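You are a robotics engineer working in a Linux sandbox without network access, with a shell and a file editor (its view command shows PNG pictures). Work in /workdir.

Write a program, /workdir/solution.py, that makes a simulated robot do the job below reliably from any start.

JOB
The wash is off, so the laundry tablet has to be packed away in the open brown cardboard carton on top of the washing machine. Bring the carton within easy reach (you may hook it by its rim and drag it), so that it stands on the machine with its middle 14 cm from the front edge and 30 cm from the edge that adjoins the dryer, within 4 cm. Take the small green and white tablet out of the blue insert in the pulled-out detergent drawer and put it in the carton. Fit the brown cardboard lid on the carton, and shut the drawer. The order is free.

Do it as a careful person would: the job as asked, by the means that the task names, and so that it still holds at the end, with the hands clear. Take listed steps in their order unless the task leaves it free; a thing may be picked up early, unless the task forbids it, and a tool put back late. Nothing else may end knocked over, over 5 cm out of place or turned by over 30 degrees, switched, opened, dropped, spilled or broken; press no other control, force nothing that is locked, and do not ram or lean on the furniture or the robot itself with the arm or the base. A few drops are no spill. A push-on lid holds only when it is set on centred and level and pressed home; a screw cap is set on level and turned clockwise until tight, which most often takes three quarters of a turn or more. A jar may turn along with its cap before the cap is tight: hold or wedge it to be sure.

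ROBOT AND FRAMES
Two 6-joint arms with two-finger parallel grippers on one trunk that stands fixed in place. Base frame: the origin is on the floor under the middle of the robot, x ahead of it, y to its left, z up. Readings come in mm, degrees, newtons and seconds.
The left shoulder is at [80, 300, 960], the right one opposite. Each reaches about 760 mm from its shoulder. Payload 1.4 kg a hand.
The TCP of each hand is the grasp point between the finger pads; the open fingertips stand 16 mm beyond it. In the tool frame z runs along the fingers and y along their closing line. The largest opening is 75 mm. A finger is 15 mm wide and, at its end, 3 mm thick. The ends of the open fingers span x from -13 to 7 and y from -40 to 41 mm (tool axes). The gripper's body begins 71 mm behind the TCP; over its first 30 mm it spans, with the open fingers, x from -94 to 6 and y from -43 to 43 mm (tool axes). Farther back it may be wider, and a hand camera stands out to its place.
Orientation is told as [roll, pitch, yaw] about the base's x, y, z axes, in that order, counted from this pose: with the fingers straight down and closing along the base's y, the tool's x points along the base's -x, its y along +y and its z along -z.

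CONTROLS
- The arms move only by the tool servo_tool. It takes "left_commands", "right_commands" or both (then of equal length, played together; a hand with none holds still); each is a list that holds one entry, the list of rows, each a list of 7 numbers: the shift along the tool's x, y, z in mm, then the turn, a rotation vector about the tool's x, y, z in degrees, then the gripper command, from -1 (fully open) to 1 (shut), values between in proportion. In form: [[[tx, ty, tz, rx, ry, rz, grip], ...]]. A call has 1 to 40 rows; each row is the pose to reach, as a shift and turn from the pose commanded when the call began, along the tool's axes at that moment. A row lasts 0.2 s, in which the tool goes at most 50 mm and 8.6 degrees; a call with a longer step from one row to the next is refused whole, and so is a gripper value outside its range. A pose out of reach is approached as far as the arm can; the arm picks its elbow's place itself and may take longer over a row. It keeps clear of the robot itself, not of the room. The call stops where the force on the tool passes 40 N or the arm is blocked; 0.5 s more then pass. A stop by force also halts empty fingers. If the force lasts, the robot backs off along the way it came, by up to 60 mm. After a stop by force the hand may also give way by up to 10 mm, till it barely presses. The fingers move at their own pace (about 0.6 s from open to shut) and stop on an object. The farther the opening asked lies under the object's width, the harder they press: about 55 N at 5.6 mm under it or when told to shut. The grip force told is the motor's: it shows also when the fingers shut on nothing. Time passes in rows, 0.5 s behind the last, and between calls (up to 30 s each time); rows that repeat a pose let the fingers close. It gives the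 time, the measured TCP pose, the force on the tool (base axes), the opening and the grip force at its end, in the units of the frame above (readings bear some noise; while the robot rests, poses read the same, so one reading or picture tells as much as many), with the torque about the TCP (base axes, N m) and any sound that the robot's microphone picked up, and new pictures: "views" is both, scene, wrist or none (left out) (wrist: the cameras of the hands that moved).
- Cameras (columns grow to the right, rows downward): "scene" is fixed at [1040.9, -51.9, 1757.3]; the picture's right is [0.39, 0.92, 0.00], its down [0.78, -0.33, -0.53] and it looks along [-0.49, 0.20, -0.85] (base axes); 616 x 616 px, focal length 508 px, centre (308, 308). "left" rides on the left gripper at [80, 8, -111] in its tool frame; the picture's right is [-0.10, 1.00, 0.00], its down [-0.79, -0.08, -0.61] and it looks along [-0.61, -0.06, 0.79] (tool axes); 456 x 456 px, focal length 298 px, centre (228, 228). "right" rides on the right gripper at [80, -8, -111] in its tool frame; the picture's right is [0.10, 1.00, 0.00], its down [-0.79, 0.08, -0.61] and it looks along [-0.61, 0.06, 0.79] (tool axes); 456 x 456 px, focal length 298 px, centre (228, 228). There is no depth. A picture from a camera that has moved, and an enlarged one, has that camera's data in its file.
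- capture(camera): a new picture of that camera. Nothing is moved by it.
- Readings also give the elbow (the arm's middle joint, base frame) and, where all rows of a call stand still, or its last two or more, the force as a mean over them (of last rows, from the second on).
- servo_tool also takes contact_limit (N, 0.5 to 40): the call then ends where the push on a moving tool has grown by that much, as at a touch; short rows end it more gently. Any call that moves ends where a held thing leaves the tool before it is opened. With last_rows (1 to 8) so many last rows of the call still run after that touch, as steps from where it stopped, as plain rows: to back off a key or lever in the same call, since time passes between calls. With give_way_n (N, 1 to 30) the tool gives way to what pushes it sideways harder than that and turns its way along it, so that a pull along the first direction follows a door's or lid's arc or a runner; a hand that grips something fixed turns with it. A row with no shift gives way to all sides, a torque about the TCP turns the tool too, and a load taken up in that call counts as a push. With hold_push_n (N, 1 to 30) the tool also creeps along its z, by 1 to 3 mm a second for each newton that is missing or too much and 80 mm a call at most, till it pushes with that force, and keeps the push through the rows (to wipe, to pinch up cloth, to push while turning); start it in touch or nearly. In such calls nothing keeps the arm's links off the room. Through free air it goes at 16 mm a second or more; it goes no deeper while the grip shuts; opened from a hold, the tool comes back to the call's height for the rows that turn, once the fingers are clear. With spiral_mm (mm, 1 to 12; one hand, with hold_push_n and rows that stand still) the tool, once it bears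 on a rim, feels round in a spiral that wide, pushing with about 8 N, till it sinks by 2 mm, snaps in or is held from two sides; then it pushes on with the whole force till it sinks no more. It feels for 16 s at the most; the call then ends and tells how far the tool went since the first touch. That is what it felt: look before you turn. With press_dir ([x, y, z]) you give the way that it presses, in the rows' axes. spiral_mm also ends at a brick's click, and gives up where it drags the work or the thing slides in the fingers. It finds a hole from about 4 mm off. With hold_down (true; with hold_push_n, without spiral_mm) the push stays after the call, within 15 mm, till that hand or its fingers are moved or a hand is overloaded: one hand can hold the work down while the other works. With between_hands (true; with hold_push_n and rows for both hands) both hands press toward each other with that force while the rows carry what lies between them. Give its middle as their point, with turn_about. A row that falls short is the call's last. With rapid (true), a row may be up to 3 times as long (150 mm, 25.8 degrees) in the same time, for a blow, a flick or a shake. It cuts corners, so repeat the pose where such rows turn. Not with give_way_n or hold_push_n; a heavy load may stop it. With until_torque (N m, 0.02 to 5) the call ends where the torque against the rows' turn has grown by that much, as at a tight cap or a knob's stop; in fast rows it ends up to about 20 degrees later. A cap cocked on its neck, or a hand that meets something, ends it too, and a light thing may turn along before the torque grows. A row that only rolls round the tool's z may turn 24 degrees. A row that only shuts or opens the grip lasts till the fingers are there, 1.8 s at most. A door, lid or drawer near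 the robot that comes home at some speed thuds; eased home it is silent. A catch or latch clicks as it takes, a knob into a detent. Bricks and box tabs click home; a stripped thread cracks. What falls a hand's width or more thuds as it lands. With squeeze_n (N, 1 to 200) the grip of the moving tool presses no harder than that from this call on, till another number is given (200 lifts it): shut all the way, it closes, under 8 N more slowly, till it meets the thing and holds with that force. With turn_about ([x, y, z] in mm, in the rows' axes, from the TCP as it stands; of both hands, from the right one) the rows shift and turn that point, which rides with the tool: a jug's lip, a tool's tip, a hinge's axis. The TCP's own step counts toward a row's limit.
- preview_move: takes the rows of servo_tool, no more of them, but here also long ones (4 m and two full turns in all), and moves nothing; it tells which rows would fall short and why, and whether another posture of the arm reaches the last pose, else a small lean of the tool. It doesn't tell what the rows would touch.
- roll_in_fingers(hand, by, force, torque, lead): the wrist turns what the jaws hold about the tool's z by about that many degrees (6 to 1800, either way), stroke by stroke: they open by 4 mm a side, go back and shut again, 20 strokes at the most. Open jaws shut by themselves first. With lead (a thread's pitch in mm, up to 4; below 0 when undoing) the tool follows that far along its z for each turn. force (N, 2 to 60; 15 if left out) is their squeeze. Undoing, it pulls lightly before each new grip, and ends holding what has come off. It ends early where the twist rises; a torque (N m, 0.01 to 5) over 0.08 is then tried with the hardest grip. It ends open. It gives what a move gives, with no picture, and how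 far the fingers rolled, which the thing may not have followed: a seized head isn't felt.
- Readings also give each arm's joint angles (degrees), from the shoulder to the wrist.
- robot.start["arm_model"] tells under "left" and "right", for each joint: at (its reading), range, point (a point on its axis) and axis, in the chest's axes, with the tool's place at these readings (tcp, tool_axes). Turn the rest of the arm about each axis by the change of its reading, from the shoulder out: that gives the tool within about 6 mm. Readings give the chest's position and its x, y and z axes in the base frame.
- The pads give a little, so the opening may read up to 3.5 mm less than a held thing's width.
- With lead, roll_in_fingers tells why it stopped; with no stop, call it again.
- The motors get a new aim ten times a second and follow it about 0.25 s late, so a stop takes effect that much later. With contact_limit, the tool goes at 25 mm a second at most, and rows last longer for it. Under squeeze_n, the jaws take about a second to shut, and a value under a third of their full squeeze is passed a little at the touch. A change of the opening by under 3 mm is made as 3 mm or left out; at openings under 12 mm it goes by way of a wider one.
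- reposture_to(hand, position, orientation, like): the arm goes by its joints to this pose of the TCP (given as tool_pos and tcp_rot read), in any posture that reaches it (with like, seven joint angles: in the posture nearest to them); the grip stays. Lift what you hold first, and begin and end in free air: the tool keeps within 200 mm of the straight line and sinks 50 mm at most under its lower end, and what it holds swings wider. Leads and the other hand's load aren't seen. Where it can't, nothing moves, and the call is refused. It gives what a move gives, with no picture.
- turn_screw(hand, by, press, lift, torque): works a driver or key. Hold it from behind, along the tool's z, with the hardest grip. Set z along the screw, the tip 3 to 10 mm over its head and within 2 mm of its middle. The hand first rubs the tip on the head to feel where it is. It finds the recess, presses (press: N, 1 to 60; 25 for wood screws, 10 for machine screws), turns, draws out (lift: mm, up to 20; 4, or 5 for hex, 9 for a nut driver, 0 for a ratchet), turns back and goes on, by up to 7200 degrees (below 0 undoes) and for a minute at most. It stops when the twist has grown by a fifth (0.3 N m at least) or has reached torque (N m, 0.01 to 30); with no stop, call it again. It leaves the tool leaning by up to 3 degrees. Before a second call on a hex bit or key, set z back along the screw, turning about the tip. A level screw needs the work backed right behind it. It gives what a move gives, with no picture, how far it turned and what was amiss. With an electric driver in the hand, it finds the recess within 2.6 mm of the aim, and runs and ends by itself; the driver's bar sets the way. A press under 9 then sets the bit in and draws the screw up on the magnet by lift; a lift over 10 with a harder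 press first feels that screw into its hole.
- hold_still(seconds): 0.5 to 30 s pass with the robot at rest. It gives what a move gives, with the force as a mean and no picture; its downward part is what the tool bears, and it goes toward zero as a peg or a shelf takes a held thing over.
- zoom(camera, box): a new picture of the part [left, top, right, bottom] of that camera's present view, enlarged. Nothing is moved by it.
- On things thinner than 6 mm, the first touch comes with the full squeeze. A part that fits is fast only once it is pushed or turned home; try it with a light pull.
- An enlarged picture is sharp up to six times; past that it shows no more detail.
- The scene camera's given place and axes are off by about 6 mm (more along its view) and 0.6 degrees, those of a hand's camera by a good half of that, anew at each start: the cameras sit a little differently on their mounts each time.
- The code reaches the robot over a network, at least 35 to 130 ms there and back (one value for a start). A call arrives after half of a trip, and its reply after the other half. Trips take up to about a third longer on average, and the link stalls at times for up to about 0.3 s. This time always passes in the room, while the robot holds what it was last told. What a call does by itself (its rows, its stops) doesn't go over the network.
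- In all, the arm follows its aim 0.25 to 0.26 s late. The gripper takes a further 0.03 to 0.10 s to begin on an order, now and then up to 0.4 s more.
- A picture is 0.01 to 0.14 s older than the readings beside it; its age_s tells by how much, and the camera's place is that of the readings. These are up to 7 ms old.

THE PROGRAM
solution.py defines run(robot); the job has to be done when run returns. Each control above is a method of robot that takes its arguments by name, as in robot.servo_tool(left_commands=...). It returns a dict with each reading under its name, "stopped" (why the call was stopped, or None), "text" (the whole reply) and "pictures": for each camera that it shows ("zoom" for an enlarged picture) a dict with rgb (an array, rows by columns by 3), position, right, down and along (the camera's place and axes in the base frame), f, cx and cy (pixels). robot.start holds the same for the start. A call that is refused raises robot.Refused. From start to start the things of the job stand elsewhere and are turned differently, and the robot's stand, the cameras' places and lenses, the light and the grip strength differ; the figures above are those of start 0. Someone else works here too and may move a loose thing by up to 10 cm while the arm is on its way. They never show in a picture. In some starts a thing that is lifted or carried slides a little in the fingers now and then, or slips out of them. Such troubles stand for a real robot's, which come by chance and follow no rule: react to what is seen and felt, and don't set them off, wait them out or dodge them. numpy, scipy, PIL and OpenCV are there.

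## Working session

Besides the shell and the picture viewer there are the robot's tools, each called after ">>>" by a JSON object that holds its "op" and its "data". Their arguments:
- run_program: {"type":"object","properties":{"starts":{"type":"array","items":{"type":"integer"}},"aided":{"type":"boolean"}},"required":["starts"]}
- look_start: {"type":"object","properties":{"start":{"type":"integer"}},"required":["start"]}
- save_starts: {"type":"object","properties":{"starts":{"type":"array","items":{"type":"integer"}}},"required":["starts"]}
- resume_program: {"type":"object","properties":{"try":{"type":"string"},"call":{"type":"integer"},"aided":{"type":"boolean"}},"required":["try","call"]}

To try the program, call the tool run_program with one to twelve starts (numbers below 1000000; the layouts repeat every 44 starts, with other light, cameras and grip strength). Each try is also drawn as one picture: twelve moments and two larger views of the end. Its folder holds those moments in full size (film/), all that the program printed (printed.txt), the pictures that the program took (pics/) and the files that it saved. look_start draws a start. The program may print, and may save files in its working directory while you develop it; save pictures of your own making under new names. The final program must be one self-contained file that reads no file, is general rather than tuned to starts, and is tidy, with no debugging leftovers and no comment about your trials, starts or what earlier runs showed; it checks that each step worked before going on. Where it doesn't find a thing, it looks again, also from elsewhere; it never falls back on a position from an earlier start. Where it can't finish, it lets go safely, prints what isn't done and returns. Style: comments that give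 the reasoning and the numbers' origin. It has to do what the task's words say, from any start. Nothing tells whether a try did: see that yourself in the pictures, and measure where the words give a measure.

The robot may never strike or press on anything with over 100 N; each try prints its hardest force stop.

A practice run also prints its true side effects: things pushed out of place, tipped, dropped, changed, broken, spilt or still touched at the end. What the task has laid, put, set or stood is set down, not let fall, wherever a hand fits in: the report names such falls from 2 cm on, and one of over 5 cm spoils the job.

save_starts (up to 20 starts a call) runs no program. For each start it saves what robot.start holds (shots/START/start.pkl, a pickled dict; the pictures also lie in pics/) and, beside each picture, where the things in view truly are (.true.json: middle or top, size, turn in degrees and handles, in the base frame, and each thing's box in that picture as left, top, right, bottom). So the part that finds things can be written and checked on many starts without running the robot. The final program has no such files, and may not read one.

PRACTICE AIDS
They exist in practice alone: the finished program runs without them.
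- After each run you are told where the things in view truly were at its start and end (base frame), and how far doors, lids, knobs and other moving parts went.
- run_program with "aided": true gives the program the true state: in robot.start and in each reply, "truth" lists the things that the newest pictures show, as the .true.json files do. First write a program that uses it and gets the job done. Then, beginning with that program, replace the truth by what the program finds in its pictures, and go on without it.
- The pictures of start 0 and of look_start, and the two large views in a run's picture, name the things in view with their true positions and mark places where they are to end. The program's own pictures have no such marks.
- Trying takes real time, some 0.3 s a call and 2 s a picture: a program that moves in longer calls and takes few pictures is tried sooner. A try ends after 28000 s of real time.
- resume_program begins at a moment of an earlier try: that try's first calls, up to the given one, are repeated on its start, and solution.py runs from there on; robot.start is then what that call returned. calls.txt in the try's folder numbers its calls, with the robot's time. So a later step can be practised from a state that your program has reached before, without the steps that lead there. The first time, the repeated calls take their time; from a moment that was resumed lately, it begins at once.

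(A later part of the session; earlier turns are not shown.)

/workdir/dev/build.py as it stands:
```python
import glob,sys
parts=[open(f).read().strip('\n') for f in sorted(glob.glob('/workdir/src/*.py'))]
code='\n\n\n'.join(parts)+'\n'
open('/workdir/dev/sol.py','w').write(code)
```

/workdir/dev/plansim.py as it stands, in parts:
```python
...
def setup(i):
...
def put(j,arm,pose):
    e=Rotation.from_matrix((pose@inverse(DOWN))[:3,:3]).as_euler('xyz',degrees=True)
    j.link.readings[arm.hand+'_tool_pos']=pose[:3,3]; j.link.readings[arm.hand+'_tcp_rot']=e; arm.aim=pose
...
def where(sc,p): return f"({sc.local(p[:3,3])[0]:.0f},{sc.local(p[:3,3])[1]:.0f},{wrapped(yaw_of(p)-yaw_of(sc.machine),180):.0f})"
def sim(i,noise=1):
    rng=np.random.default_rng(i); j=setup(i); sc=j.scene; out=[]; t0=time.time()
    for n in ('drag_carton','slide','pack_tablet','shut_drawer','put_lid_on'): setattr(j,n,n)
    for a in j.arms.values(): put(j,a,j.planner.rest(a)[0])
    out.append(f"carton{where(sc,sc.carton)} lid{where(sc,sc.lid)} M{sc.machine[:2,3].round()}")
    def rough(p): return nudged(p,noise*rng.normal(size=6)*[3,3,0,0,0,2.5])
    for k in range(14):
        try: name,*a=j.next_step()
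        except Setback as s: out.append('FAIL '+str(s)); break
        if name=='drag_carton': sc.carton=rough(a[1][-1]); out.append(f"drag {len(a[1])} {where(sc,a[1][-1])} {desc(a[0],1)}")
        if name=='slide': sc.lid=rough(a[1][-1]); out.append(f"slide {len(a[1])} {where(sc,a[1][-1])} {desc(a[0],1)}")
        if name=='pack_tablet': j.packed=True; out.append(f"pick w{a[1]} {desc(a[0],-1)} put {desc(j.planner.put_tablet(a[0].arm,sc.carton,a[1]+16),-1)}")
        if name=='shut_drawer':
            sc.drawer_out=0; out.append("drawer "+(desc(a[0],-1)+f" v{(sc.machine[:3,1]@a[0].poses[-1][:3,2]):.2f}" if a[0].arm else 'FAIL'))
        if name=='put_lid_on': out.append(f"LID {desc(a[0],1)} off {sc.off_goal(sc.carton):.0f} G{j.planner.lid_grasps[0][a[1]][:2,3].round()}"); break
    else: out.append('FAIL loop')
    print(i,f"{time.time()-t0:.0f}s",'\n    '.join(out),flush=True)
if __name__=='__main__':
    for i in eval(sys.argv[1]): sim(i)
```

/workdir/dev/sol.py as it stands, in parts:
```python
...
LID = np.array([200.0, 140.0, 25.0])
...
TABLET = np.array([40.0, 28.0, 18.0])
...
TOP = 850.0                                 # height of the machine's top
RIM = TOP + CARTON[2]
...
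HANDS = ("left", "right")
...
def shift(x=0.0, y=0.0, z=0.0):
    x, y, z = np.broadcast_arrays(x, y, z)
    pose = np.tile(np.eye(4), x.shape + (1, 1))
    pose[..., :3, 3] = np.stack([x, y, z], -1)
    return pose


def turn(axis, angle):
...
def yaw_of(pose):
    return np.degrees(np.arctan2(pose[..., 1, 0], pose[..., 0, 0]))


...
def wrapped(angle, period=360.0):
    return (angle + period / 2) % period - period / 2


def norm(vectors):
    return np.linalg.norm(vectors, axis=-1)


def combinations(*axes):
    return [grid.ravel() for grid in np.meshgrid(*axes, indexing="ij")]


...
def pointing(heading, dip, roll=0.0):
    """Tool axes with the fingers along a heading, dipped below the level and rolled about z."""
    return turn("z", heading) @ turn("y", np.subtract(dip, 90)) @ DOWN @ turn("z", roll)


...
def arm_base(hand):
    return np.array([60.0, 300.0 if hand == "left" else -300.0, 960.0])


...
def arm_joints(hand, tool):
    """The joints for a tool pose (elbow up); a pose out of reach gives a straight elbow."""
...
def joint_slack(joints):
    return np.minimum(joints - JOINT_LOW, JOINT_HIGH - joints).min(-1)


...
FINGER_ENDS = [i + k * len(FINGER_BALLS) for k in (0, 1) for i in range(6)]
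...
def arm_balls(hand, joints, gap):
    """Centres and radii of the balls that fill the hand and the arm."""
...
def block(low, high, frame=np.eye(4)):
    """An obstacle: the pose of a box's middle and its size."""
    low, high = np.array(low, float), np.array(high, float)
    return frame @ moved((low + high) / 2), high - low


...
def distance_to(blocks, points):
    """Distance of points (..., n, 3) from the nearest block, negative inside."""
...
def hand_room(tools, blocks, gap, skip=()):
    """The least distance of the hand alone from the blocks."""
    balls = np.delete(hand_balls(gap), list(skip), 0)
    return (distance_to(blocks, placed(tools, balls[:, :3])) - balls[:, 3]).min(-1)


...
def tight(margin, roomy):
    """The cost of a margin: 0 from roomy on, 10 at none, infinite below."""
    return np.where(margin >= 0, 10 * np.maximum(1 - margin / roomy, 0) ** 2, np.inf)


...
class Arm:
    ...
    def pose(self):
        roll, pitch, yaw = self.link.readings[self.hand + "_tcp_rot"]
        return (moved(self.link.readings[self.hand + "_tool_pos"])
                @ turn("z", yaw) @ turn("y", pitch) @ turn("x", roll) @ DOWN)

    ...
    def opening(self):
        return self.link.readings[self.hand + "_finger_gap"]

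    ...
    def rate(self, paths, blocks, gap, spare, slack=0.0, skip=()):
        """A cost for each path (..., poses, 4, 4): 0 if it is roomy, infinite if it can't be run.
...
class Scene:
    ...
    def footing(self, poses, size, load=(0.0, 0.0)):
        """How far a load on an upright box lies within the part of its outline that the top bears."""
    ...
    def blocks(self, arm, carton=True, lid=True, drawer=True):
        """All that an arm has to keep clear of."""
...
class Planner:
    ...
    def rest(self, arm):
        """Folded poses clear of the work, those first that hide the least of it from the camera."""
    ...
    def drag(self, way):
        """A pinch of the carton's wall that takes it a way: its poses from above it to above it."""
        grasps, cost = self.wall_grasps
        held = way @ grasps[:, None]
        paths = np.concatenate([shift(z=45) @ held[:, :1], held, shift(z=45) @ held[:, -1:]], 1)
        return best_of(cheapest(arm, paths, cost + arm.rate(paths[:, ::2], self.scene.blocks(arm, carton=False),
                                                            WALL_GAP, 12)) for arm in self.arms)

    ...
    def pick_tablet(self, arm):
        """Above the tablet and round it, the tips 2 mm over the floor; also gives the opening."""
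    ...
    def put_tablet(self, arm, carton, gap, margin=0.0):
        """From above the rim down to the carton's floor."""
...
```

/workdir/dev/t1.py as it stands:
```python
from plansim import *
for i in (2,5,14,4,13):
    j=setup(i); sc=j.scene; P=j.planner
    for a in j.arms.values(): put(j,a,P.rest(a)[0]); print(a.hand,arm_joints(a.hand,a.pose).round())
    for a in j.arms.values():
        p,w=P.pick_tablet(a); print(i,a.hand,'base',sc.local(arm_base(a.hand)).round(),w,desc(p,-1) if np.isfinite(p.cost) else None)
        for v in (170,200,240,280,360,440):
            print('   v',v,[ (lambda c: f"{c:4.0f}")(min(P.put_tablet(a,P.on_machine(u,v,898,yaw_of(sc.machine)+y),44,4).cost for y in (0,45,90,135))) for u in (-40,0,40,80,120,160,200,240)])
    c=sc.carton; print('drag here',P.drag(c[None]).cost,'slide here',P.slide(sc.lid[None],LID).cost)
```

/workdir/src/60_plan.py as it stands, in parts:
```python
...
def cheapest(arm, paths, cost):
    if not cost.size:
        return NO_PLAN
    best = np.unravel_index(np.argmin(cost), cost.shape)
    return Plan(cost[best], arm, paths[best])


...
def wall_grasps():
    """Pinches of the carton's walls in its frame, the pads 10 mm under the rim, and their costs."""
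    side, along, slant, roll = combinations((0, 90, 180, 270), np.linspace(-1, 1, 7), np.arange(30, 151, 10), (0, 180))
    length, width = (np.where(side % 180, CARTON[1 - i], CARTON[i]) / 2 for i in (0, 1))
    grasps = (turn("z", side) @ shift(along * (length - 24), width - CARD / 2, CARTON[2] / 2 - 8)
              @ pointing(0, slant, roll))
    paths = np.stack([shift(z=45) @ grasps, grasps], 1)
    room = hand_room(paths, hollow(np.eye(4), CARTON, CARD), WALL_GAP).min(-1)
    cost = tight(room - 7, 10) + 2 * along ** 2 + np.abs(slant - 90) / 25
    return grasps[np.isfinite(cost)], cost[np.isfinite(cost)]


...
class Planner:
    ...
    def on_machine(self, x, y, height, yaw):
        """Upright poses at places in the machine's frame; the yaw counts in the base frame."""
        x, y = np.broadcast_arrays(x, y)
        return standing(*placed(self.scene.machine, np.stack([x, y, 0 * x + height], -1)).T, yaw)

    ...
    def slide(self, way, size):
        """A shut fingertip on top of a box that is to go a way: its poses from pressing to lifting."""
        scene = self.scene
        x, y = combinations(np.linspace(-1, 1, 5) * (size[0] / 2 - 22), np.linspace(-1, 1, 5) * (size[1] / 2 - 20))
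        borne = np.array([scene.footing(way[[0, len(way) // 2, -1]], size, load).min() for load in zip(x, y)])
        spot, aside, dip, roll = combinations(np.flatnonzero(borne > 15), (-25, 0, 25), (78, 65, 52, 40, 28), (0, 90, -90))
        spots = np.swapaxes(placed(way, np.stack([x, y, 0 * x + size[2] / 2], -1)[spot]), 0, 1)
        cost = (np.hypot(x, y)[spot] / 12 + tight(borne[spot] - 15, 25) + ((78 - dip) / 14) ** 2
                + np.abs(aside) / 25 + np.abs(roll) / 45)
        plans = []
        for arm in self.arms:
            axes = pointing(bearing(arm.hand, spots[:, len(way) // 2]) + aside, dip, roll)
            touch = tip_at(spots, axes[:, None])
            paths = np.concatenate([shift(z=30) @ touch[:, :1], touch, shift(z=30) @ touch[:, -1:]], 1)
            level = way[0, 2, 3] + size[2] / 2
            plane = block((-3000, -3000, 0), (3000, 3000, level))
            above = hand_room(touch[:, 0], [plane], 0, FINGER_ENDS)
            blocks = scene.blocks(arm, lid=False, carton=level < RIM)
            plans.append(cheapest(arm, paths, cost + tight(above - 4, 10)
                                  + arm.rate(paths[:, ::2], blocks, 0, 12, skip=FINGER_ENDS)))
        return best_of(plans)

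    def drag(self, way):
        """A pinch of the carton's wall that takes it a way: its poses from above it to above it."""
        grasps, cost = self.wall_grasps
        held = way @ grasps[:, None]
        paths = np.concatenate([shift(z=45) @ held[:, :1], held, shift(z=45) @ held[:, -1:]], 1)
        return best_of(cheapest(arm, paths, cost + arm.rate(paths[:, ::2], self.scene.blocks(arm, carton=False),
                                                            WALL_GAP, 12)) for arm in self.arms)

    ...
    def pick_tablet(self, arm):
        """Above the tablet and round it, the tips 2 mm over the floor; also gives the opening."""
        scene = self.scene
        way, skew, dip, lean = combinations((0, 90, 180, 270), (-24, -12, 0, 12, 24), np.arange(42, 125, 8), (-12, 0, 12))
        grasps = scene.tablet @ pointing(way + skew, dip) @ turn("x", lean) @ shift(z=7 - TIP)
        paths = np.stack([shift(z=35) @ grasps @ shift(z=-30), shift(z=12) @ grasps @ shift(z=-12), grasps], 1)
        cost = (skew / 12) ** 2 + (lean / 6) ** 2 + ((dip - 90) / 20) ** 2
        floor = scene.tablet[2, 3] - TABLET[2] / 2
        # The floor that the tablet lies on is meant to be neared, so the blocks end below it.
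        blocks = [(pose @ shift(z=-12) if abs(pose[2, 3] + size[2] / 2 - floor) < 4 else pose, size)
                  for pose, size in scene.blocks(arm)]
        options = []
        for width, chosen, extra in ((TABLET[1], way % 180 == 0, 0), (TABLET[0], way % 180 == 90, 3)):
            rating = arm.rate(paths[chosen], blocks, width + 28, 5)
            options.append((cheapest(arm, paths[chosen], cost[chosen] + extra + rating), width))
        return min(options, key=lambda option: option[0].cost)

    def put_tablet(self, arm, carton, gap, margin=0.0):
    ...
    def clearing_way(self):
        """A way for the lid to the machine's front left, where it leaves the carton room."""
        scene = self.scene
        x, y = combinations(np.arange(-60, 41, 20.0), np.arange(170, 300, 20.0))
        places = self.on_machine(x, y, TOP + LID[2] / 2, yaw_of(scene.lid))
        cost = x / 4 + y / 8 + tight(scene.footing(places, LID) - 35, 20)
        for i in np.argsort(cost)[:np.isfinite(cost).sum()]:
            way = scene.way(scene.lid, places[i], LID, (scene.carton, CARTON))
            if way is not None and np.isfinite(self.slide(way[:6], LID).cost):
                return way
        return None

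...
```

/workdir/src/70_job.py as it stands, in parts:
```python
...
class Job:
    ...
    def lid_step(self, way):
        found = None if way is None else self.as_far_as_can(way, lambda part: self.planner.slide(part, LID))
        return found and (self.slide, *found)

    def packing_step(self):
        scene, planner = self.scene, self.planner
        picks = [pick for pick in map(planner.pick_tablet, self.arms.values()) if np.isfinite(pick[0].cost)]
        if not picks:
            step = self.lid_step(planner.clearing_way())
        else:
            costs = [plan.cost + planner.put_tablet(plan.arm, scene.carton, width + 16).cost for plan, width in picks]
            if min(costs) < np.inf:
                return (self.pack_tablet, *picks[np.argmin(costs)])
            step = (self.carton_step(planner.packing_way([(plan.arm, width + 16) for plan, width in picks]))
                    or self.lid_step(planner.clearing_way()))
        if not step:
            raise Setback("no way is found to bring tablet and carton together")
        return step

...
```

```bash
cd /workdir/dev && export OMP_NUM_THREADS=1 && sed -i 's/yaw_of(sc.machine)+y),44/yaw_of(sc.machine)+y)[0],44/' t1.py && python3 t1.py
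```

```text
left [  0. -30. 105.  70.   0.   0.]
right [  0. -30. 105.  70.   0.   0.]
2 left base [-494.  408.  960.] 28.0 None
   v 170 ['   7', '   7', '   8', ' inf', ' inf', ' inf', ' inf', ' inf']
   v 200 ['   6', '   7', '   6', ' inf', ' inf', ' inf', ' inf', ' inf']
   v 240 ['   6', '   7', '   8', '  21', ' inf', ' inf', ' inf', ' inf']
   v 280 ['   7', '   8', '  10', '  15', ' inf', ' inf', ' inf', ' inf']
   v 360 ['   7', '   8', '   7', '   9', ' inf', ' inf', ' inf', ' inf']
   v 440 ['   6', '   7', '   7', '   8', ' inf', ' inf', ' inf', ' inf']
2 right base [-494. -192.  960.] 28.0 r c13 dip66 q[55, 23, -70]
   v 170 ['  10', ' inf', ' inf', ' inf', ' inf', ' inf', ' inf', ' inf']
   v 200 ['  12', ' inf', ' inf', ' inf', ' inf', ' inf', ' inf', ' inf']
   v 240 [' inf', ' inf', ' inf', ' inf', ' inf', ' inf', ' inf', ' inf']
   v 280 [' inf', ' inf', ' inf', ' inf', ' inf', ' inf', ' inf', ' inf']
   v 360 [' inf', ' inf', ' inf', ' inf', ' inf', ' inf', ' inf', ' inf']
   v 440 [' inf', ' inf', ' inf', ' inf', ' inf', ' inf', ' inf', ' inf']
drag here 8.648013602309312 slide here 0.0
left [  0. -10. 105.  70.   0.   0.]
right [  0. -30. 105.  70.   0.   0.]
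5 left base [ 192. -562.  960.] 28.0 None
   v 170 [' inf', ' inf', ' inf', ' inf', ' inf', ' inf', ' inf', ' inf']
   v 200 [' inf', ' inf', ' inf', ' inf', ' inf', ' inf', ' inf', ' inf']
   v 240 [' inf', ' inf', ' inf', ' inf', ' inf', ' inf', ' inf', ' inf']
   v 280 [' inf', ' inf', ' inf', ' inf', ' inf', ' inf', ' inf', ' inf']
   v 360 [' inf', ' inf', ' inf', ' inf', ' inf', ' inf', ' inf', ' inf']
   v 440 [' inf', ' inf', ' inf', ' inf', ' inf', ' inf', ' inf', ' inf']
5 right base [ 616. -138.  960.] 28.0 None
   v 170 [' inf', ' inf', ' inf', ' inf', '  12', '  11', '   8', '   7']
   v 200 [' inf', ' inf', ' inf', ' inf', '  16', '  11', '   8', '   7']
   v 240 [' inf', ' inf', ' inf', ' inf', ' inf', '  10', '   8', '   6']
   v 280 [' inf', ' inf', ' inf', ' inf', ' inf', ' inf', '   7', '   8']
   v 360 [' inf', ' inf', ' inf', ' inf', ' inf', ' inf', ' inf', ' inf']
   v 440 [' inf', ' inf', ' inf', ' inf', ' inf', ' inf', ' inf', ' inf']
drag here 7.108650921545986 slide here inf
left [  0. -10. 105.  70.   0.   0.]
right [  0. -30. 105.  70.   0.   0.]
14 left base [ 192. -562.  960.] 28.0 None
   v 170 [' inf', ' inf', ' inf', ' inf', ' inf', ' inf', ' inf', ' inf']
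   v 200 [' inf', ' inf', ' inf', ' inf', ' inf', ' inf', ' inf', ' inf']
   v 240 [' inf', ' inf', ' inf', ' inf', ' inf', ' inf', ' inf', ' inf']
   v 280 [' inf', ' inf', ' inf', ' inf', ' inf', ' inf', ' inf', ' inf']
   v 360 [' inf', ' inf', ' inf', ' inf', ' inf', ' inf', ' inf', ' inf']
   v 440 [' inf', ' inf', ' inf', ' inf', ' inf', ' inf', ' inf', ' inf']
14 right base [ 616. -138.  960.] 28.0 None
   v 170 [' inf', ' inf', ' inf', ' inf', '  12', '  11', '   8', '   7']
   v 200 [' inf', ' inf', ' inf', ' inf', '  16', '  11', '   8', '   7']
   v 240 [' inf', ' inf', ' inf', ' inf', ' inf', '  10', '   8', '   6']
   v 280 [' inf', ' inf', ' inf', ' inf', ' inf', ' inf', '   7', '   8']
   v 360 [' inf', ' inf', ' inf', ' inf', ' inf', ' inf', ' inf', ' inf']
   v 440 [' inf', ' inf', ' inf', ' inf', ' inf', ' inf', ' inf', ' inf']
drag here 1.4222222222222223 slide here 10.585883407093075
left [  0. -30. 105.  70.   0.   0.]
right [  0. -10. 105.  70.   0.   0.]
4 left base [-444.  358.  960.] 28.0 None
   v 170 ['   6', '   6', '   5', '   7', '  16', ' inf', ' inf', ' inf']
   v 200 ['   5', '   6', '   7', '   9', '  11', ' inf', ' inf', ' inf']
   v 240 ['   7', '   8', '   8', '   9', '  11', ' inf', ' inf', ' inf']
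   v 280 ['   7', '   8', '   8', '   8', '  10', '  24', ' inf', ' inf']
   v 360 ['   5', '   6', '   6', '   6', '   6', '  14', ' inf', ' inf']
   v 440 ['   7', '   8', '   8', '   8', '  11', '  25', ' inf', ' inf']
4 right base [-444. -242.  960.] 28.0 r c10 dip74 q[51, 14, -61]
   v 170 ['   7', '  16', ' inf', ' inf', ' inf', ' inf', ' inf', ' inf']
   v 200 ['  11', ' inf', ' inf', ' inf', ' inf', ' inf', ' inf', ' inf']
   v 240 [' inf', ' inf', ' inf', ' inf', ' inf', ' inf', ' inf', ' inf']
   v 280 [' inf', ' inf', ' inf', ' inf', ' inf', ' inf', ' inf', ' inf']
   v 360 [' inf', ' inf', ' inf', ' inf', ' inf', ' inf', ' inf', ' inf']
   v 440 [' inf', ' inf', ' inf', ' inf', ' inf', ' inf', ' inf', ' inf']
drag here 2.269419949089108 slide here 0.0
left [  0. -30. 105.  70.   0.   0.]
right [  0. -30. 105.  70.   0.   0.]
13 left base [-444.  408.  960.] 28.0 None
   v 170 ['   8', '   7', '   8', '   7', ' inf', ' inf', ' inf', ' inf']
   v 200 ['   6', '   6', '   6', '   7', ' inf', ' inf', ' inf', ' inf']
   v 240 ['   6', '   6', '   7', '   8', '  13', ' inf', ' inf', ' inf']
   v 280 ['   6', '   7', '   8', '   9', '  11', ' inf', ' inf', ' inf']
   v 360 ['   7', '   7', '   7', '   8', '   9', '  18', ' inf', ' inf']
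   v 440 ['   6', '   6', '   7', '   7', '   8', '  16', ' inf', ' inf']
13 right base [-444. -192.  960.] 28.0 r c10 dip74 q[47, 15, -66]
   v 170 ['   7', '   9', '  19', ' inf', ' inf', ' inf', ' inf', ' inf']
   v 200 ['   7', '   9', ' inf', ' inf', ' inf', ' inf', ' inf', ' inf']
   v 240 ['   8', ' inf', ' inf', ' inf', ' inf', ' inf', ' inf', ' inf']
   v 280 [' inf', ' inf', ' inf', ' inf', ' inf', ' inf', ' inf', ' inf']
   v 360 [' inf', ' inf', ' inf', ' inf', ' inf', ' inf', ' inf', ' inf']
   v 440 [' inf', ' inf', ' inf', ' inf', ' inf', ' inf', ' inf', ' inf']
drag here 4.365304480879188 slide here 0.0
```

```bash
cd /workdir/dev && export OMP_NUM_THREADS=1 && cat > t2.py <<'EOF'
from plansim import *
np.set_printoptions(linewidth=200,suppress=True)
for i,h in ((2,'left'),(4,'left'),(13,'left'),(5,'right'),(5,'left'),(0,'left'),(1,'left')):
    j=setup(i); sc=j.scene; P=j.planner
    for a in j.arms.values(): put(j,a,P.rest(a)[0])
    a=j.arms[h]
    way, skew, dip, lean = combinations((0, 90, 180, 270), (-24, -12, 0, 12, 24), np.arange(34, 125, 6), (-12, 0, 12))
    g=sc.tablet @ pointing(way + skew, dip) @ turn("x", lean) @ shift(z=7 - TIP)
    q=arm_joints(h,g); s=joint_slack(q)
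    bl=[(pose @ shift(z=-12) if abs(pose[2, 3] + size[2] / 2 - 745) < 4 else pose, size) for pose, size in sc.blocks(a)]
    print(i,h,'reach ok',(s>0).sum())
    rows=[]
    for k in np.flatnonzero(s>-3):
        c,r=arm_balls(h,q[k],56 if way[k]%180==0 else 68); d=np.array([distance_to([b],c)-r for b in bl]); bi,ci=np.unravel_index(d.argmin(),d.shape)
        rows.append([way[k],skew[k],dip[k],lean[k],s[k],d.min(),bi,ci,*q[k]])
    rows=np.array(rows)
    if len(rows): print(rows[np.argsort(-rows[:,5])[:7]].round().astype(int))
EOF
python3 t2.py
```

```text
2 left reach ok 56
[[ 90   0  40   0  14  -4  13  20 -46  75  46  20  34 -34]
 [ 90  12  52  12   2  -7  14   8 -43  78  34  34  22 -44]
 [ 90 -12  46   0  14  -7  14   6 -44  73  46  21  21 -24]
 [ 90 -24  40  12  38  -7  14   6 -39  64  70  -6  -1  -9]
 [ 90   0  34   0  24  -8  11   8 -48  72  56   7  38 -31]
 [ 90 -12  40   0  27  -8  14   6 -45  69  59   7  24 -22]
 [ 90  24  34  12  13  -8  11   8 -49  76  45  19  45 -49]]
4 left reach ok 191
[[ 90 -24  70   0  -1   0  14   6 -39  77  31  53   5 -14]
 [ 90   0  64   0  12   0  13  18 -41  71  44  45  17 -38]
 [ 90  24  58  12  34  -1  14   8 -42  61  66  27  23 -58]
 [ 90 -24  58 -12  26  -1  13  20 -44  65  58  31  22 -18]
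 [ 90  24  64  12  28  -1  14   6 -40  63  60  34  17 -58]
 [ 90 -24  64 -12   8  -1  13  18 -44  73  40  46  20 -19]
 [ 90   0  58   0  26  -1  13  18 -43  65  58  33  21 -38]]
13 left reach ok 122
[[ 90  24  58  12  10  -1  14   8 -46  73  42  41  25 -61]
 [ 90  24  64  12   0  -1  14   6 -44  77  32  49  19 -62]
 [ 90   0  52   0  12  -2  13  18 -48  72  44  36  27 -41]
 [ 90   0  46   0  24  -2  13  18 -49  68  56  24  32 -40]
 [ 90   0  40   0  33  -4  13  20 -50  65  65  13  36 -38]
 [ 90 -12  58   0   8  -4  14   6 -45  74  40  39  17 -29]
 [ 90 -24  58   0  15  -5  14   6 -44  70  47  32  11 -18]]
5 right reach ok 63
[[270  24  58  12   3  -1  14   8  32  77  35  35   8 -31]
 [270   0  52   0  14  -2  14   6  31  72  46  25   9 -11]
 [270   0  46   0  29  -2  14   6  30  66  61  10  10 -11]
 [270   0  40   0  39  -4  14   8  30  63  71  -4  12 -10]
 [270  24  52  12  20  -5  13   8  31  70  52  20  12 -30]
 [270 -24  52 -12  19  -5  13  20  30  70  51  20   6   7]
 [270  12  52   0   7  -6  15  18  29  76  39  31  17 -22]]
5 left reach ok 118
[[180   0  64   0   0   5  13  18 -25  77  32  47  -9  18]
 [180   0  58   0  21   4  12   6 -24  67  53  29 -11  18]
 [180   0  52   0  35   4  12   6 -24  62  67  16 -13  17]
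 [180  24  64  12   6   4  12   7 -23  74  38  42 -11  -2]
 [180 -24  64 -12  18   4  13  19 -26  68  50  34  -8  38]
 [180  12  64   0   4   3  13  18 -26  75  36  43  -3   7]
 [180  24  64   0   4   2  13  18 -27  75  36  43   2  -5]]
0 left reach ok 383
[[ 180  -24   70    0    3    4   12    6  -48   69   45   74   18 -115]
 [  90   24   82    0   24    3   15    5  -44   64   56   57    7  -68]
 [ 180  -24   76    0    5    2    0   11  -46   65   54   67   13 -113]
 [ 180  -24   64    0    0    2   12    6  -50   76   33   83   23 -118]
 [  90   24   76    0   29    2   14   18  -46   61   61   53   13  -69]
 [  90  -24   76    0   34    2   15    6  -46   59   66   42    5  -22]
 [ 270   24   76    0    8    2   15   18  -46   65   54   66  -13  110]]
1 left reach ok 366
[[ 180  -12   76    0    1    5    0   11  -38   66   50   69   13 -117]
 [ 180  -24   70    0   11    4   11    6  -40   68   47   70   19 -107]
 [ 180  -12   70    0   -1    4   11    6  -40   72   40   78   18 -119]
 [  90   24   82    0   21    3   14    5  -36   65   53   58    7  -60]
 [ 180  -24   76    0   14    2    0   11  -38   65   53   65   14 -104]
 [ 180  -24   64    0    8    2   11    6  -42   72   40   77   25 -110]
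 [  90   24   76    0   28    2   13   18  -38   61   60   52   12  -61]]
```

```bash
cd /workdir && python3 - <<'EOF'
def sub(f,a,b):
    s=open(f).read(); assert a in s,(f,a); open(f,'w').write(s.replace(a,b))
f='src/60_plan.py'
sub(f,'the pads 10 mm under the rim','the TCP 13 mm under the rim')
sub(f,'CARTON[2] / 2 - 8)','CARTON[2] / 2 - 13)')
sub(f,'shift(z=45) @ grasps, grasps]','shift(z=50) @ grasps, grasps]')
sub(f,'[shift(z=45) @ held[:, :1], held, shift(z=45) @ held[:, -1:]]','[shift(z=50) @ held[:, :1], held, shift(z=50) @ held[:, -1:]]')
sub(f,'(78, 65, 52, 40, 28)','(78, 65, 52, 40, 31, 24)')
sub(f,'''            level = way[0, 2, 3] + size[2] / 2
            plane = block((-3000, -3000, 0), (3000, 3000, level))
            above = hand_room(touch[:, 0], [plane], 0, FINGER_ENDS)
            blocks = scene.blocks(arm, lid=False, carton=level < RIM)
''','''            above = hand_room(touch[:, 0], [(way[0], size)], 0, FINGER_ENDS)
            blocks = scene.blocks(arm, lid=False, carton=not scene.covered)
''')
sub(f,'''        options = []
        for width, chosen, extra in ((TABLET[1], way % 180 == 0, 0), (TABLET[0], way % 180 == 90, 3)):
            rating = arm.rate(paths[chosen], blocks, width + 28, 5)
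            options.append((cheapest(arm, paths[chosen], cost[chosen] + extra + rating), width))
''','''        options = []
        for across, play in itertools.product((0, 1), (26, 20, 15)):
            chosen = way % 180 == 90 * (1 - across)
            rating = arm.rate(paths[chosen], blocks, TABLET[across] + play, 2) + (26 - play) ** 2 / 20
            options.append((cheapest(arm, paths[chosen], cost[chosen] + rating), TABLET[across], play))
''')
sub(f,'also gives the opening.','with the width taken and the play.')
sub(f,'np.arange(42, 125, 8)','np.arange(40, 115, 6)')
sub(f,'''        x, y = combinations(np.arange(-60, 41, 20.0), np.arange(170, 300, 20.0))
        places = self.on_machine(x, y, TOP + LID[2] / 2, yaw_of(scene.lid))
        cost = x / 4 + y / 8 + tight(scene.footing(places, LID) - 35, 20)
        for i in np.argsort(cost)[:np.isfinite(cost).sum()]:
''','''        x, y = combinations(np.arange(-60, 41, 20.0), np.arange(170, 300, 20.0))
        places = self.on_machine(x, y, TOP + LID[2] / 2, yaw_of(scene.lid))
        cost = x / 4 + y / 8 + tight(scene.footing(places, LID) - 35, 20)
        for i in np.argsort(cost)[:np.isfinite(cost).sum()]:
            if norm(places[i, :2, 3] - scene.lid[:2, 3]) < 30:
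                break
''')
f='src/70_job.py'
sub(f,'''        if not picks:
''','''        # A lid far out is fetched first, since the carton at its goal may bar the way to it.
        if min(norm(scene.lid[:2, 3] - arm_base(hand)[:2]) for hand in HANDS) > 620:
            step = self.lid_step(planner.clearing_way())
            if step:
                return step
        if not picks:
''')
sub(f,'for plan, width in picks]\n','for plan, width, _ in picks]\n')
sub(f,'for plan, width in picks]))','for plan, width, _ in picks]))')
sub('dev/plansim.py','f"pick w{a[1]} ','f"pick w{a[1]:.0f}+{a[2]} ')
sub('dev/plansim.py',"'\\n    '.join(out)","' | '.join(out)")
EOF
python3 dev/build.py && cd dev && export OMP_NUM_THREADS=1 && (python3 plansim.py 'range(0,44,2)' > /tmp/a.txt 2>&1 & python3 plansim.py 'range(1,44,2)' > /tmp/b.txt 2>&1; wait) ; sort -n /tmp/a.txt /tmp/b.txt | sed 's/ q\[[^]]*\]//g'
```

```text
0 1s carton(340,452,-14) lid(-16,413,-89) M[404. -58.] | drag 11 (179,238,-44) l c3 dip30 | pick w40+20 l c9 dip82 put l c7 dip54 | drawer r c6 dip30 v0.87 | slide 11 (-10,134,-89) l c1 dip78 | LID r c11 dip12 off 1 G[ 85. -67.]
1 3s carton(289,335,-84) lid(13,388,-34) M[454.  -8.] | slide 11 (-60,170,-34) l c0 dip78 | FAIL no way is found to bring tablet and carton together
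2 0s carton(221,357,-37) lid(-35,415,-75) M[ 554. -108.] | slide 11 (-40,170,-75) l c1 dip65 | FAIL no way is found to bring tablet and carton together
3 2s carton(268,416,8) lid(-12,257,73) M[404. -58.] | drag 8 (206,291,50) l c2 dip40 | pick w40+20 l c9 dip82 put l c8 dip62 | drawer r c6 dip30 v0.87 | slide 11 (-57,370,73) l c0 dip78 | drag 11 (179,238,49) l c1 dip60 | LID r c8 dip12 off 2 G[-97.  26.]
4 3s carton(211,382,-65) lid(-8,463,83) M[504. -58.] | drag 11 (99,238,55) l c2 dip40 | pick w40+20 l c14 dip64 put l c5 dip62 | drawer r c6 dip30 v0.87 | slide 11 (-67,430,83) l c0 dip78 | drag 11 (179,238,55) l c2 dip40 | LID r c7 dip12 off 2 G[ 97. -56.]
5 1s carton(274,482,-6) lid(2,400,-50) M[593.  38.] | slide 11 (-60,170,-50) r c26 dip31 | drag 11 (179,238,24) r c11 dip30 | pick w40+20 r c16 dip52 put r c8 dip62 | drawer l c2 dip10 v0.97 | LID r c17 dip3 off 3 G[ 97. -55.]
6 2s carton(328,453,-19) lid(7,309,13) M[404. -58.] | drag 11 (219,238,-79) l c3 dip30 | pick w40+20 l c9 dip82 put l c9 dip62 | drawer r c6 dip30 v0.87 | slide 11 (-57,370,13) l c0 dip78 | drag 11 (179,238,-46) l c2 dip50 | LID r c11 dip12 off 3 G[-85. -67.]
7 3s carton(292,411,6) lid(-14,451,61) M[454.  -8.] | drag 11 (179,278,66) l c8 dip30 | pick w40+20 l c10 dip76 put l c8 dip62 | drawer r c5 dip20 v0.88 | slide 11 (-57,370,61) l c0 dip78 | drag 11 (179,238,64) l c2 dip50 | LID r c5 dip12 off 3 G[-97.  25.]
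8 2s carton(155,451,86) lid(-30,405,-78) M[454.  -8.] | pick w40+20 l c10 dip76 put l c9 dip62 | drawer r c5 dip20 v0.88 | slide 11 (-30,144,-78) l c0 dip78 | drag 11 (179,238,86) l c2 dip40 | LID r c7 dip12 off 4 G[97. -7.]
9 2s carton(265,335,-8) lid(-28,310,-5) M[504.  42.] | slide 11 (-60,170,-5) l c0 dip78 | drag 11 (139,238,-68) l c9 dip30 | pick w40+20 l c10 dip76 put l c16 dip62 | drawer r c3 dip10 v0.93 | drag 11 (179,238,-49) l c2 dip40 | LID l c15 dip12 off 8 G[97. 41.]
10 2s carton(235,296,56) lid(-25,420,74) M[454.  -8.] | drag 11 (179,238,56) l c2 dip40 | pick w40+20 l c10 dip76 put l c7 dip62 | drawer r c5 dip20 v0.88 | slide 11 (-67,400,74) l c0 dip78 | LID r c6 dip12 off 4 G[-97.  42.]
11 2s carton(248,436,-17) lid(9,418,13) M[454.  -8.] | slide 11 (-60,190,13) l c0 dip78 | drag 11 (139,238,-77) l c3 dip30 | pick w40+20 l c10 dip76 put l c6 dip62 | drawer r c5 dip20 v0.88 | drag 11 (179,238,43) l c2 dip40 | LID r c7 dip12 off 2 G[97.  8.]
12 2s carton(236,437,34) lid(-20,346,-76) M[404. -58.] | pick w40+20 l c9 dip82 put l c10 dip62 | drawer r c6 dip30 v0.87 | slide 11 (-30,144,-76) l c0 dip78 | drag 11 (179,238,34) l c2 dip50 | LID r c6 dip12 off 4 G[-97. -10.]
13 3s carton(254,316,20) lid(5,286,46) M[ 504. -108.] | slide 11 (-40,190,46) l c0 dip78 | drag 8 (146,373,62) l c4 dip30 | drag 11 (99,398,61) l c2 dip50 | pick w40+20 l c17 dip52 put l c7 dip62 | drawer r c6 dip30 v0.87 | drag 11 (179,238,87) l c8 dip30 | LID r c9 dip12 off 5 G[-97.  41.]
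14 2s carton(256,287,-23) lid(22,231,-64) M[593.  38.] | slide 11 (-40,170,-64) r c17 dip40 | pick w40+20 r c16 dip52 put r c10 dip62 | drawer l c2 dip10 v0.97 | drag 11 (179,238,-23) r c2 dip50 | LID r c7 dip3 off 2 G[ 97. -57.]
15 2s carton(356,349,87) lid(18,194,58) M[593.  38.] | slide 11 (-40,190,58) r c16 dip40 | pick w40+20 r c16 dip52 put r c9 dip54 | drawer l c2 dip10 v0.97 | slide 11 (-10,144,60) r c15 dip40 | drag 11 (194,238,87) r c1 dip60 | LID l c5 dip3 off 14 G[97.  8.]
16 4s carton(329,439,2) lid(13,241,44) M[ 454. -108.] | slide 11 (-40,190,44) l c0 dip78 | FAIL no way is found to bring tablet and carton together
17 2s carton(260,485,9) lid(40,440,-84) M[ 454. -108.] | drag 11 (139,238,39) l c11 dip40 | pick w40+20 l c14 dip58 put l c9 dip62 | drawer r c6 dip30 v0.87 | drag 11 (179,238,39) l c2 dip50 | slide 11 (-30,154,-84) l c0 dip78 | LID r c7 dip12 off 4 G[-97.   7.]
18 2s carton(256,421,-53) lid(-20,373,84) M[404. 142.] | drag 11 (179,238,-53) l c3 dip30 | pick w28+26 l c8 dip76 put l c6 dip62 | drawer r c2 dip10 v0.97 | slide 11 (-77,250,84) l c2 dip78 | LID l c15 dip12 off 4 G[37. 67.]
19 1s carton(265,425,-33) lid(-29,423,-73) M[404. 142.] | drag 11 (179,238,-33) l c3 dip30 | pick w28+26 l c8 dip76 put l c8 dip62 | drawer r c2 dip10 v0.97 | slide 11 (-47,430,-73) l c0 dip78 | LID l c16 dip12 off 3 G[-65. -67.]
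20 3s carton(337,337,8) lid(49,187,-80) M[404.  42.] | drag 11 (179,358,-52) l c4 dip30 | pick w40+20 l c9 dip88 put l c4 dip62 | drawer r c3 dip20 v0.93 | slide 11 (-10,144,-80) l c0 dip78 | drag 11 (179,238,67) l c2 dip40 | LID r c3 dip3 off 4 G[-97.  -9.]
21 1s carton(354,466,88) lid(78,343,-60) M[468. 315.] | drag 11 (259,358,-62) l c3 dip30 | pick w40+20 l c9 dip88 put l c10 dip62 | drawer r c12 dip0 v0.77 | slide 11 (50,134,-60) l c0 dip78 | drag 11 (179,238,-64) l c2 dip50 | LID l c11 dip12 off 7 G[ 40. -67.]
22 2s carton(223,453,35) lid(-23,388,-86) M[404. 142.] | drag 11 (179,238,35) l c2 dip40 | pick w28+26 l c8 dip76 put l c3 dip62 | drawer r c2 dip10 v0.97 | slide 11 (-57,430,-86) l c0 dip78 | LID l c14 dip12 off 6 G[-88. -67.]
23 2s carton(308,484,-88) lid(-17,416,45) M[404.  42.] | drag 11 (179,238,-88) l c5 dip30 | pick w40+20 l c9 dip88 put l c4 dip62 | drawer r c3 dip20 v0.93 | slide 11 (-30,174,45) l c0 dip78 | LID r c17 dip12 off 2 G[97. 57.]
24 2s carton(263,388,-32) lid(-44,397,-90) M[454.  -8.] | drag 11 (179,238,88) l c3 dip30 | pick w40+20 l c10 dip76 put l c16 dip62 | drawer r c5 dip20 v0.88 | slide 11 (10,154,-90) l c0 dip78 | LID r c6 dip12 off 4 G[ 97. -24.]
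25 2s carton(236,435,37) lid(-14,272,14) M[454.  -8.] | drag 11 (179,358,-83) l c5 dip30 | pick w40+20 l c10 dip76 put l c10 dip62 | drawer r c5 dip20 v0.88 | slide 11 (-37,310,14) l c0 dip78 | drag 11 (179,238,54) l c2 dip40 | LID r c6 dip12 off 3 G[97. -9.]
26 0s carton(201,410,-3) lid(-23,469,71) M[ 554. -108.] | slide 11 (-40,190,71) l c1 dip65 | FAIL no way is found to bring tablet and carton together
27 1s carton(191,404,72) lid(-21,338,81) M[468. 315.] | pick w40+20 l c9 dip88 put l c7 dip62 | drawer r c12 dip0 v0.77 | slide 11 (-67,220,81) l c1 dip78 | drag 11 (179,238,72) l c1 dip70 | LID l c16 dip12 off 3 G[ 84. -67.]
28 2s carton(330,443,-18) lid(13,409,-63) M[404. -58.] | drag 8 (248,282,24) l c3 dip30 | pick w40+20 l c9 dip82 put l c14 dip62 | drawer r c6 dip30 v0.87 | slide 11 (-30,134,-63) l c0 dip78 | drag 11 (179,238,41) l c2 dip50 | LID r c9 dip12 off 4 G[98. 11.]
29 1s carton(252,467,68) lid(31,434,-77) M[468. 315.] | pick w40+20 l c9 dip88 put l c12 dip54 | drawer r c12 dip0 v0.77 | slide 11 (30,154,-77) l c0 dip78 | drag 11 (179,238,-82) l c2 dip50 | LID l c11 dip12 off 1 G[-87.  67.]
30 1s carton(344,406,44) lid(1,377,-34) M[404. -58.] | drag 11 (179,238,44) l c4 dip30 | pick w40+20 l c9 dip82 put l c5 dip62 | drawer r c6 dip30 v0.87 | slide 11 (-37,430,-34) l c0 dip78 | LID l c16 dip12 off 5 G[66. 67.]
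31 1s carton(217,355,-3) lid(-19,373,18) M[454.  -8.] | pick w40+20 l c10 dip76 put l c30 dip62 | drawer r c5 dip20 v0.88 | drag 11 (179,238,-3) l c2 dip40 | LID l c18 dip12 off 1 G[ 97. -54.]
32 2s carton(227,465,37) lid(-9,216,46) M[ 454. -108.] | drag 11 (179,398,67) l c2 dip40 | pick w40+20 l c14 dip58 put l c8 dip62 | drawer r c6 dip30 v0.87 | slide 11 (-57,340,46) l c0 dip78 | drag 11 (179,238,62) l c2 dip40 | LID r c6 dip12 off 4 G[-97.  24.]
33 1s carton(272,336,-78) lid(75,458,79) M[404. -58.] | drag 11 (179,238,-78) l c2 dip40 | pick w40+20 l c9 dip82 put l c5 dip62 | drawer r c6 dip30 v0.87 | slide 11 (10,124,79) l c3 dip78 | LID l c13 dip12 off 2 G[ 86. -67.]
34 2s carton(257,442,-28) lid(-28,425,-5) M[404.  42.] | drag 11 (179,278,-28) l c2 dip40 | pick w40+20 l c9 dip88 put l c7 dip54 | drawer r c3 dip20 v0.93 | slide 11 (-57,340,-5) l c0 dip78 | drag 11 (179,238,-29) l c1 dip60 | LID r c7 dip12 off 2 G[64. 67.]
35 2s carton(242,335,-78) lid(1,466,-24) M[ 454. -108.] | drag 11 (139,238,-78) l c2 dip40 | pick w40+20 l c14 dip58 put l c6 dip62 | drawer r c6 dip30 v0.87 | slide 11 (-67,430,-24) l c0 dip78 | drag 11 (179,238,-78) l c2 dip50 | LID r c6 dip12 off 6 G[-39. -67.]
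36 2s carton(363,379,31) lid(26,327,47) M[404. -58.] | drag 11 (219,278,61) l c6 dip30 | pick w40+20 l c9 dip82 put l c8 dip62 | drawer r c6 dip30 v0.87 | slide 11 (-67,370,47) l c0 dip78 | drag 11 (179,238,61) l c2 dip50 | LID r c9 dip12 off 4 G[-97.   8.]
37 2s carton(188,481,-90) lid(16,181,-33) M[ 454. -108.] | pick w40+20 l c14 dip58 put l c23 dip62 | drawer r c7 dip30 v0.85 | slide 11 (-10,144,-33) l c0 dip78 | drag 8 (182,311,-80) l c2 dip40 | drag 11 (179,238,-62) l c2 dip50 | LID r c7 dip12 off 3 G[-64.  67.]
38 2s carton(312,472,11) lid(6,354,-6) M[ 454. -108.] | drag 11 (139,198,41) l c12 dip30 | pick w40+20 l c14 dip58 put l c9 dip62 | drawer r c6 dip30 v0.87 | slide 11 (-37,340,-6) l c0 dip78 | drag 11 (179,238,45) l c2 dip50 | LID r c7 dip12 off 2 G[-97.  -7.]
39 2s carton(202,348,35) lid(-11,327,84) M[454. -58.] | pick w40+20 l c11 dip70 put l c16 dip62 | drawer r c6 dip30 v0.87 | slide 11 (-67,370,84) l c0 dip78 | drag 11 (179,238,35) l c2 dip50 | LID r c8 dip12 off 6 G[ 97. -56.]
40 2s carton(254,428,42) lid(-21,400,-78) M[504. -58.] | drag 11 (59,198,12) l c7 dip30 | pick w40+20 l c14 dip64 put l c8 dip54 | drawer r c6 dip30 v0.87 | drag 11 (179,238,24) l c2 dip40 | slide 11 (-30,144,-78) l c0 dip78 | LID r c5 dip3 off 4 G[97. 10.]
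41 2s carton(230,422,83) lid(19,373,82) M[ 504. -108.] | slide 11 (-60,210,82) l c0 dip78 | drag 11 (99,358,-67) l c4 dip30 | pick w40+20 l c17 dip52 put l c7 dip62 | drawer r c6 dip30 v0.87 | drag 11 (179,238,-64) l c2 dip40 | LID r c6 dip12 off 3 G[ 12. -67.]
42 3s carton(327,373,-51) lid(13,379,-38) M[454.  -8.] | slide 11 (-60,170,-38) l c0 dip78 | FAIL no way is found to bring tablet and carton together
43 2s carton(281,457,51) lid(-12,440,-22) M[454.  -8.] | drag 6 (230,348,66) l c4 dip30 | drag 11 (179,318,68) l c2 dip40 | pick w40+20 l c10 dip76 put l c8 dip62 | drawer r c5 dip20 v0.88 | slide 11 (-67,370,-22) l c0 dip78 | drag 11 (179,238,-52) l c3 dip30 | LID r c5 dip12 off 2 G[-39. -67.]
```

```bash
cd /workdir/dev && export OMP_NUM_THREADS=1 && cat > t3.py <<'EOF'
from plansim import *
np.set_printoptions(linewidth=200,suppress=True)
for i,lid in ((1,None),(1,(-60,170)),(16,None),(16,(-40,190)),(2,None)):
    j=setup(i); sc=j.scene; P=j.planner
    for a in j.arms.values(): put(j,a,P.rest(a)[0])
    if lid: sc.lid=P.on_machine(*lid,862.5,yaw_of(sc.lid))[0]
    print(i,lid,[(a.hand,round(float(P.pick_tablet(a)[0].cost))if np.isfinite(P.pick_tablet(a)[0].cost) else None) for a in j.arms.values()],where(sc,sc.carton))
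    a=j.arms['left']
    for u,v in ((179,238),(139,238),(139,318),(179,358),(99,358)):
        row=[]
        for tw in (-90,-60,-30,0,30,60,90):
            p=P.on_machine(u,v,898,yaw_of(sc.carton)+tw)[0]; w=sc.way(sc.carton,p,CARTON,(sc.lid,LID))
            row.append(f"{wrapped(yaw_of(p),180):4.0f}:{P.put_tablet(a,p,56,4).cost:3.0f}/"+('  -/  -' if w is None else f"{P.drag(w[:6]).cost:3.0f}/{P.drag(w).cost:3.0f}"))
        print('   ',u,v,'  '.join(row))
EOF
python3 t3.py
```

```text
1 None [('left', 10), ('right', 5)] (289,335,-84)
    179 238    6:inf/  -/  -    36:inf/inf/inf    66:inf/inf/inf   -84:inf/  -/  -   -54:inf/  -/  -   -24:inf/inf/inf     6:inf/  -/  -
    139 238    6:inf/  -/  -    36:inf/inf/inf    66:inf/  -/  -   -84:inf/  -/  -   -54:inf/  -/  -   -24:inf/  -/  -     6:inf/  -/  -
    139 318    6:inf/  -/  -    36:inf/  -/  -    66:  7/  -/  -   -84: 10/  -/  -   -54: 21/  -/  -   -24:inf/  -/  -     6:inf/  -/  -
    179 358    6:inf/  -/  -    36:inf/  -/  -    66: 14/  -/  -   -84: 14/  -/  -   -54:inf/  -/  -   -24:inf/  -/  -     6:inf/  -/  -
    99 358    6:inf/  -/  -    36:inf/  -/  -    66:  9/  -/  -   -84:  7/  -/  -   -54:  9/  -/  -   -24:inf/  -/  -     6:inf/  -/  -
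1 (-60, 170) [('left', 10), ('right', 7)] (289,335,-84)
    179 238    6:inf/inf/inf    36:inf/inf/inf    66:inf/inf/inf   -84:inf/inf/inf   -54:inf/inf/inf   -24:inf/inf/inf     6:inf/inf/inf
    139 238    6:inf/  -/  -    36:inf/  -/  -    66:inf/  -/  -   -84:inf/inf/inf   -54:inf/inf/inf   -24:inf/inf/inf     6:inf/  -/  -
    139 318    6:inf/inf/inf    36:inf/inf/inf    66:  7/inf/inf   -84: 10/inf/inf   -54: 12/inf/inf   -24:inf/inf/inf     6:inf/inf/inf
    179 358    6:inf/inf/inf    36:inf/inf/inf    66: 14/inf/inf   -84: 14/inf/inf   -54:inf/inf/inf   -24:inf/inf/inf     6:inf/inf/inf
    99 358    6:inf/inf/inf    36: 11/inf/inf    66:  9/inf/inf   -84:  6/inf/inf   -54:  9/inf/inf   -24: 12/inf/inf     6:inf/inf/inf
16 None [('left', 14), ('right', 5)] (329,439,2)
    179 238  -88:inf/  -/  -   -58:inf/  -/  -   -28:inf/  -/  -     2:inf/  -/  -    32:inf/  -/  -    62:inf/  -/  -   -88:inf/  -/  -
    139 238  -88: 12/  -/  -   -58:inf/  -/  -   -28:inf/  -/  -     2:inf/  -/  -    32:inf/  -/  -    62:inf/  -/  -   -88: 12/  -/  -
    139 318  -88:inf/  -/  -   -58:inf/  -/  -   -28:inf/  -/  -     2:inf/  -/  -    32:inf/  -/  -    62:inf/  -/  -   -88:inf/  -/  -
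    179 358  -88:inf/  -/  -   -58:inf/inf/inf   -28:inf/  -/  -     2:inf/  -/  -    32:inf/  -/  -    62: 15/  -/  -   -88:inf/  -/  -
    99 358  -88: 11/  -/  -   -58:inf/  -/  -   -28:inf/  -/  -     2:inf/  -/  -    32:inf/  -/  -    62:  8/  -/  -   -88: 11/  -/  -
16 (-40, 190) [('left', 14), ('right', 5)] (329,439,2)
    179 238  -88:inf/inf/inf   -58:inf/inf/inf   -28:inf/  -/  -     2:inf/  -/  -    32:inf/  -/  -    62:inf/  -/  -   -88:inf/inf/inf
    139 238  -88: 12/  -/  -   -58:inf/  -/  -   -28:inf/  -/  -     2:inf/  -/  -    32:inf/  -/  -    62:inf/  -/  -   -88: 12/  -/  -
    139 318  -88:inf/  -/  -   -58:inf/inf/inf   -28:inf/inf/inf     2:inf/  -/  -    32:inf/inf/inf    62:inf/  -/  -   -88:inf/  -/  -
    179 358  -88:inf/inf/inf   -58:inf/inf/inf   -28:inf/inf/inf     2:inf/inf/inf    32:inf/inf/inf    62: 15/inf/inf   -88:inf/inf/inf
    99 358  -88: 11/  -/  -   -58:inf/inf/inf   -28:inf/inf/inf     2:inf/  -/  -    32:inf/  -/  -    62:  8/  -/  -   -88: 11/  -/  -
2 None [('left', None), ('right', 7)] (221,357,-37)
    179 238   53:inf/inf/inf    83:inf/inf/inf   -67:inf/inf/inf   -37:inf/inf/inf    -7:inf/inf/inf    23:inf/inf/inf    53:inf/inf/inf
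    139 238   53:inf/inf/inf    83:inf/inf/inf   -67:inf/inf/inf   -37:inf/inf/inf    -7:inf/inf/inf    23:inf/inf/inf    53:inf/inf/inf
    139 318   53:inf/  -/  -    83:inf/inf/inf   -67:inf/  -/  -   -37:inf/  -/  -    -7:inf/  -/  -    23:inf/  -/  -    53:inf/  -/  -
    179 358   53:inf/inf/inf    83:inf/inf/inf   -67:inf/inf/inf   -37:inf/inf/inf    -7:inf/inf/inf    23:inf/inf/inf    53:inf/inf/inf
    99 358   53:inf/  -/  -    83:inf/  -/  -   -67:inf/  -/  -   -37:inf/  -/  -    -7:inf/  -/  -    23:inf/  -/  -    53:inf/  -/  -
```

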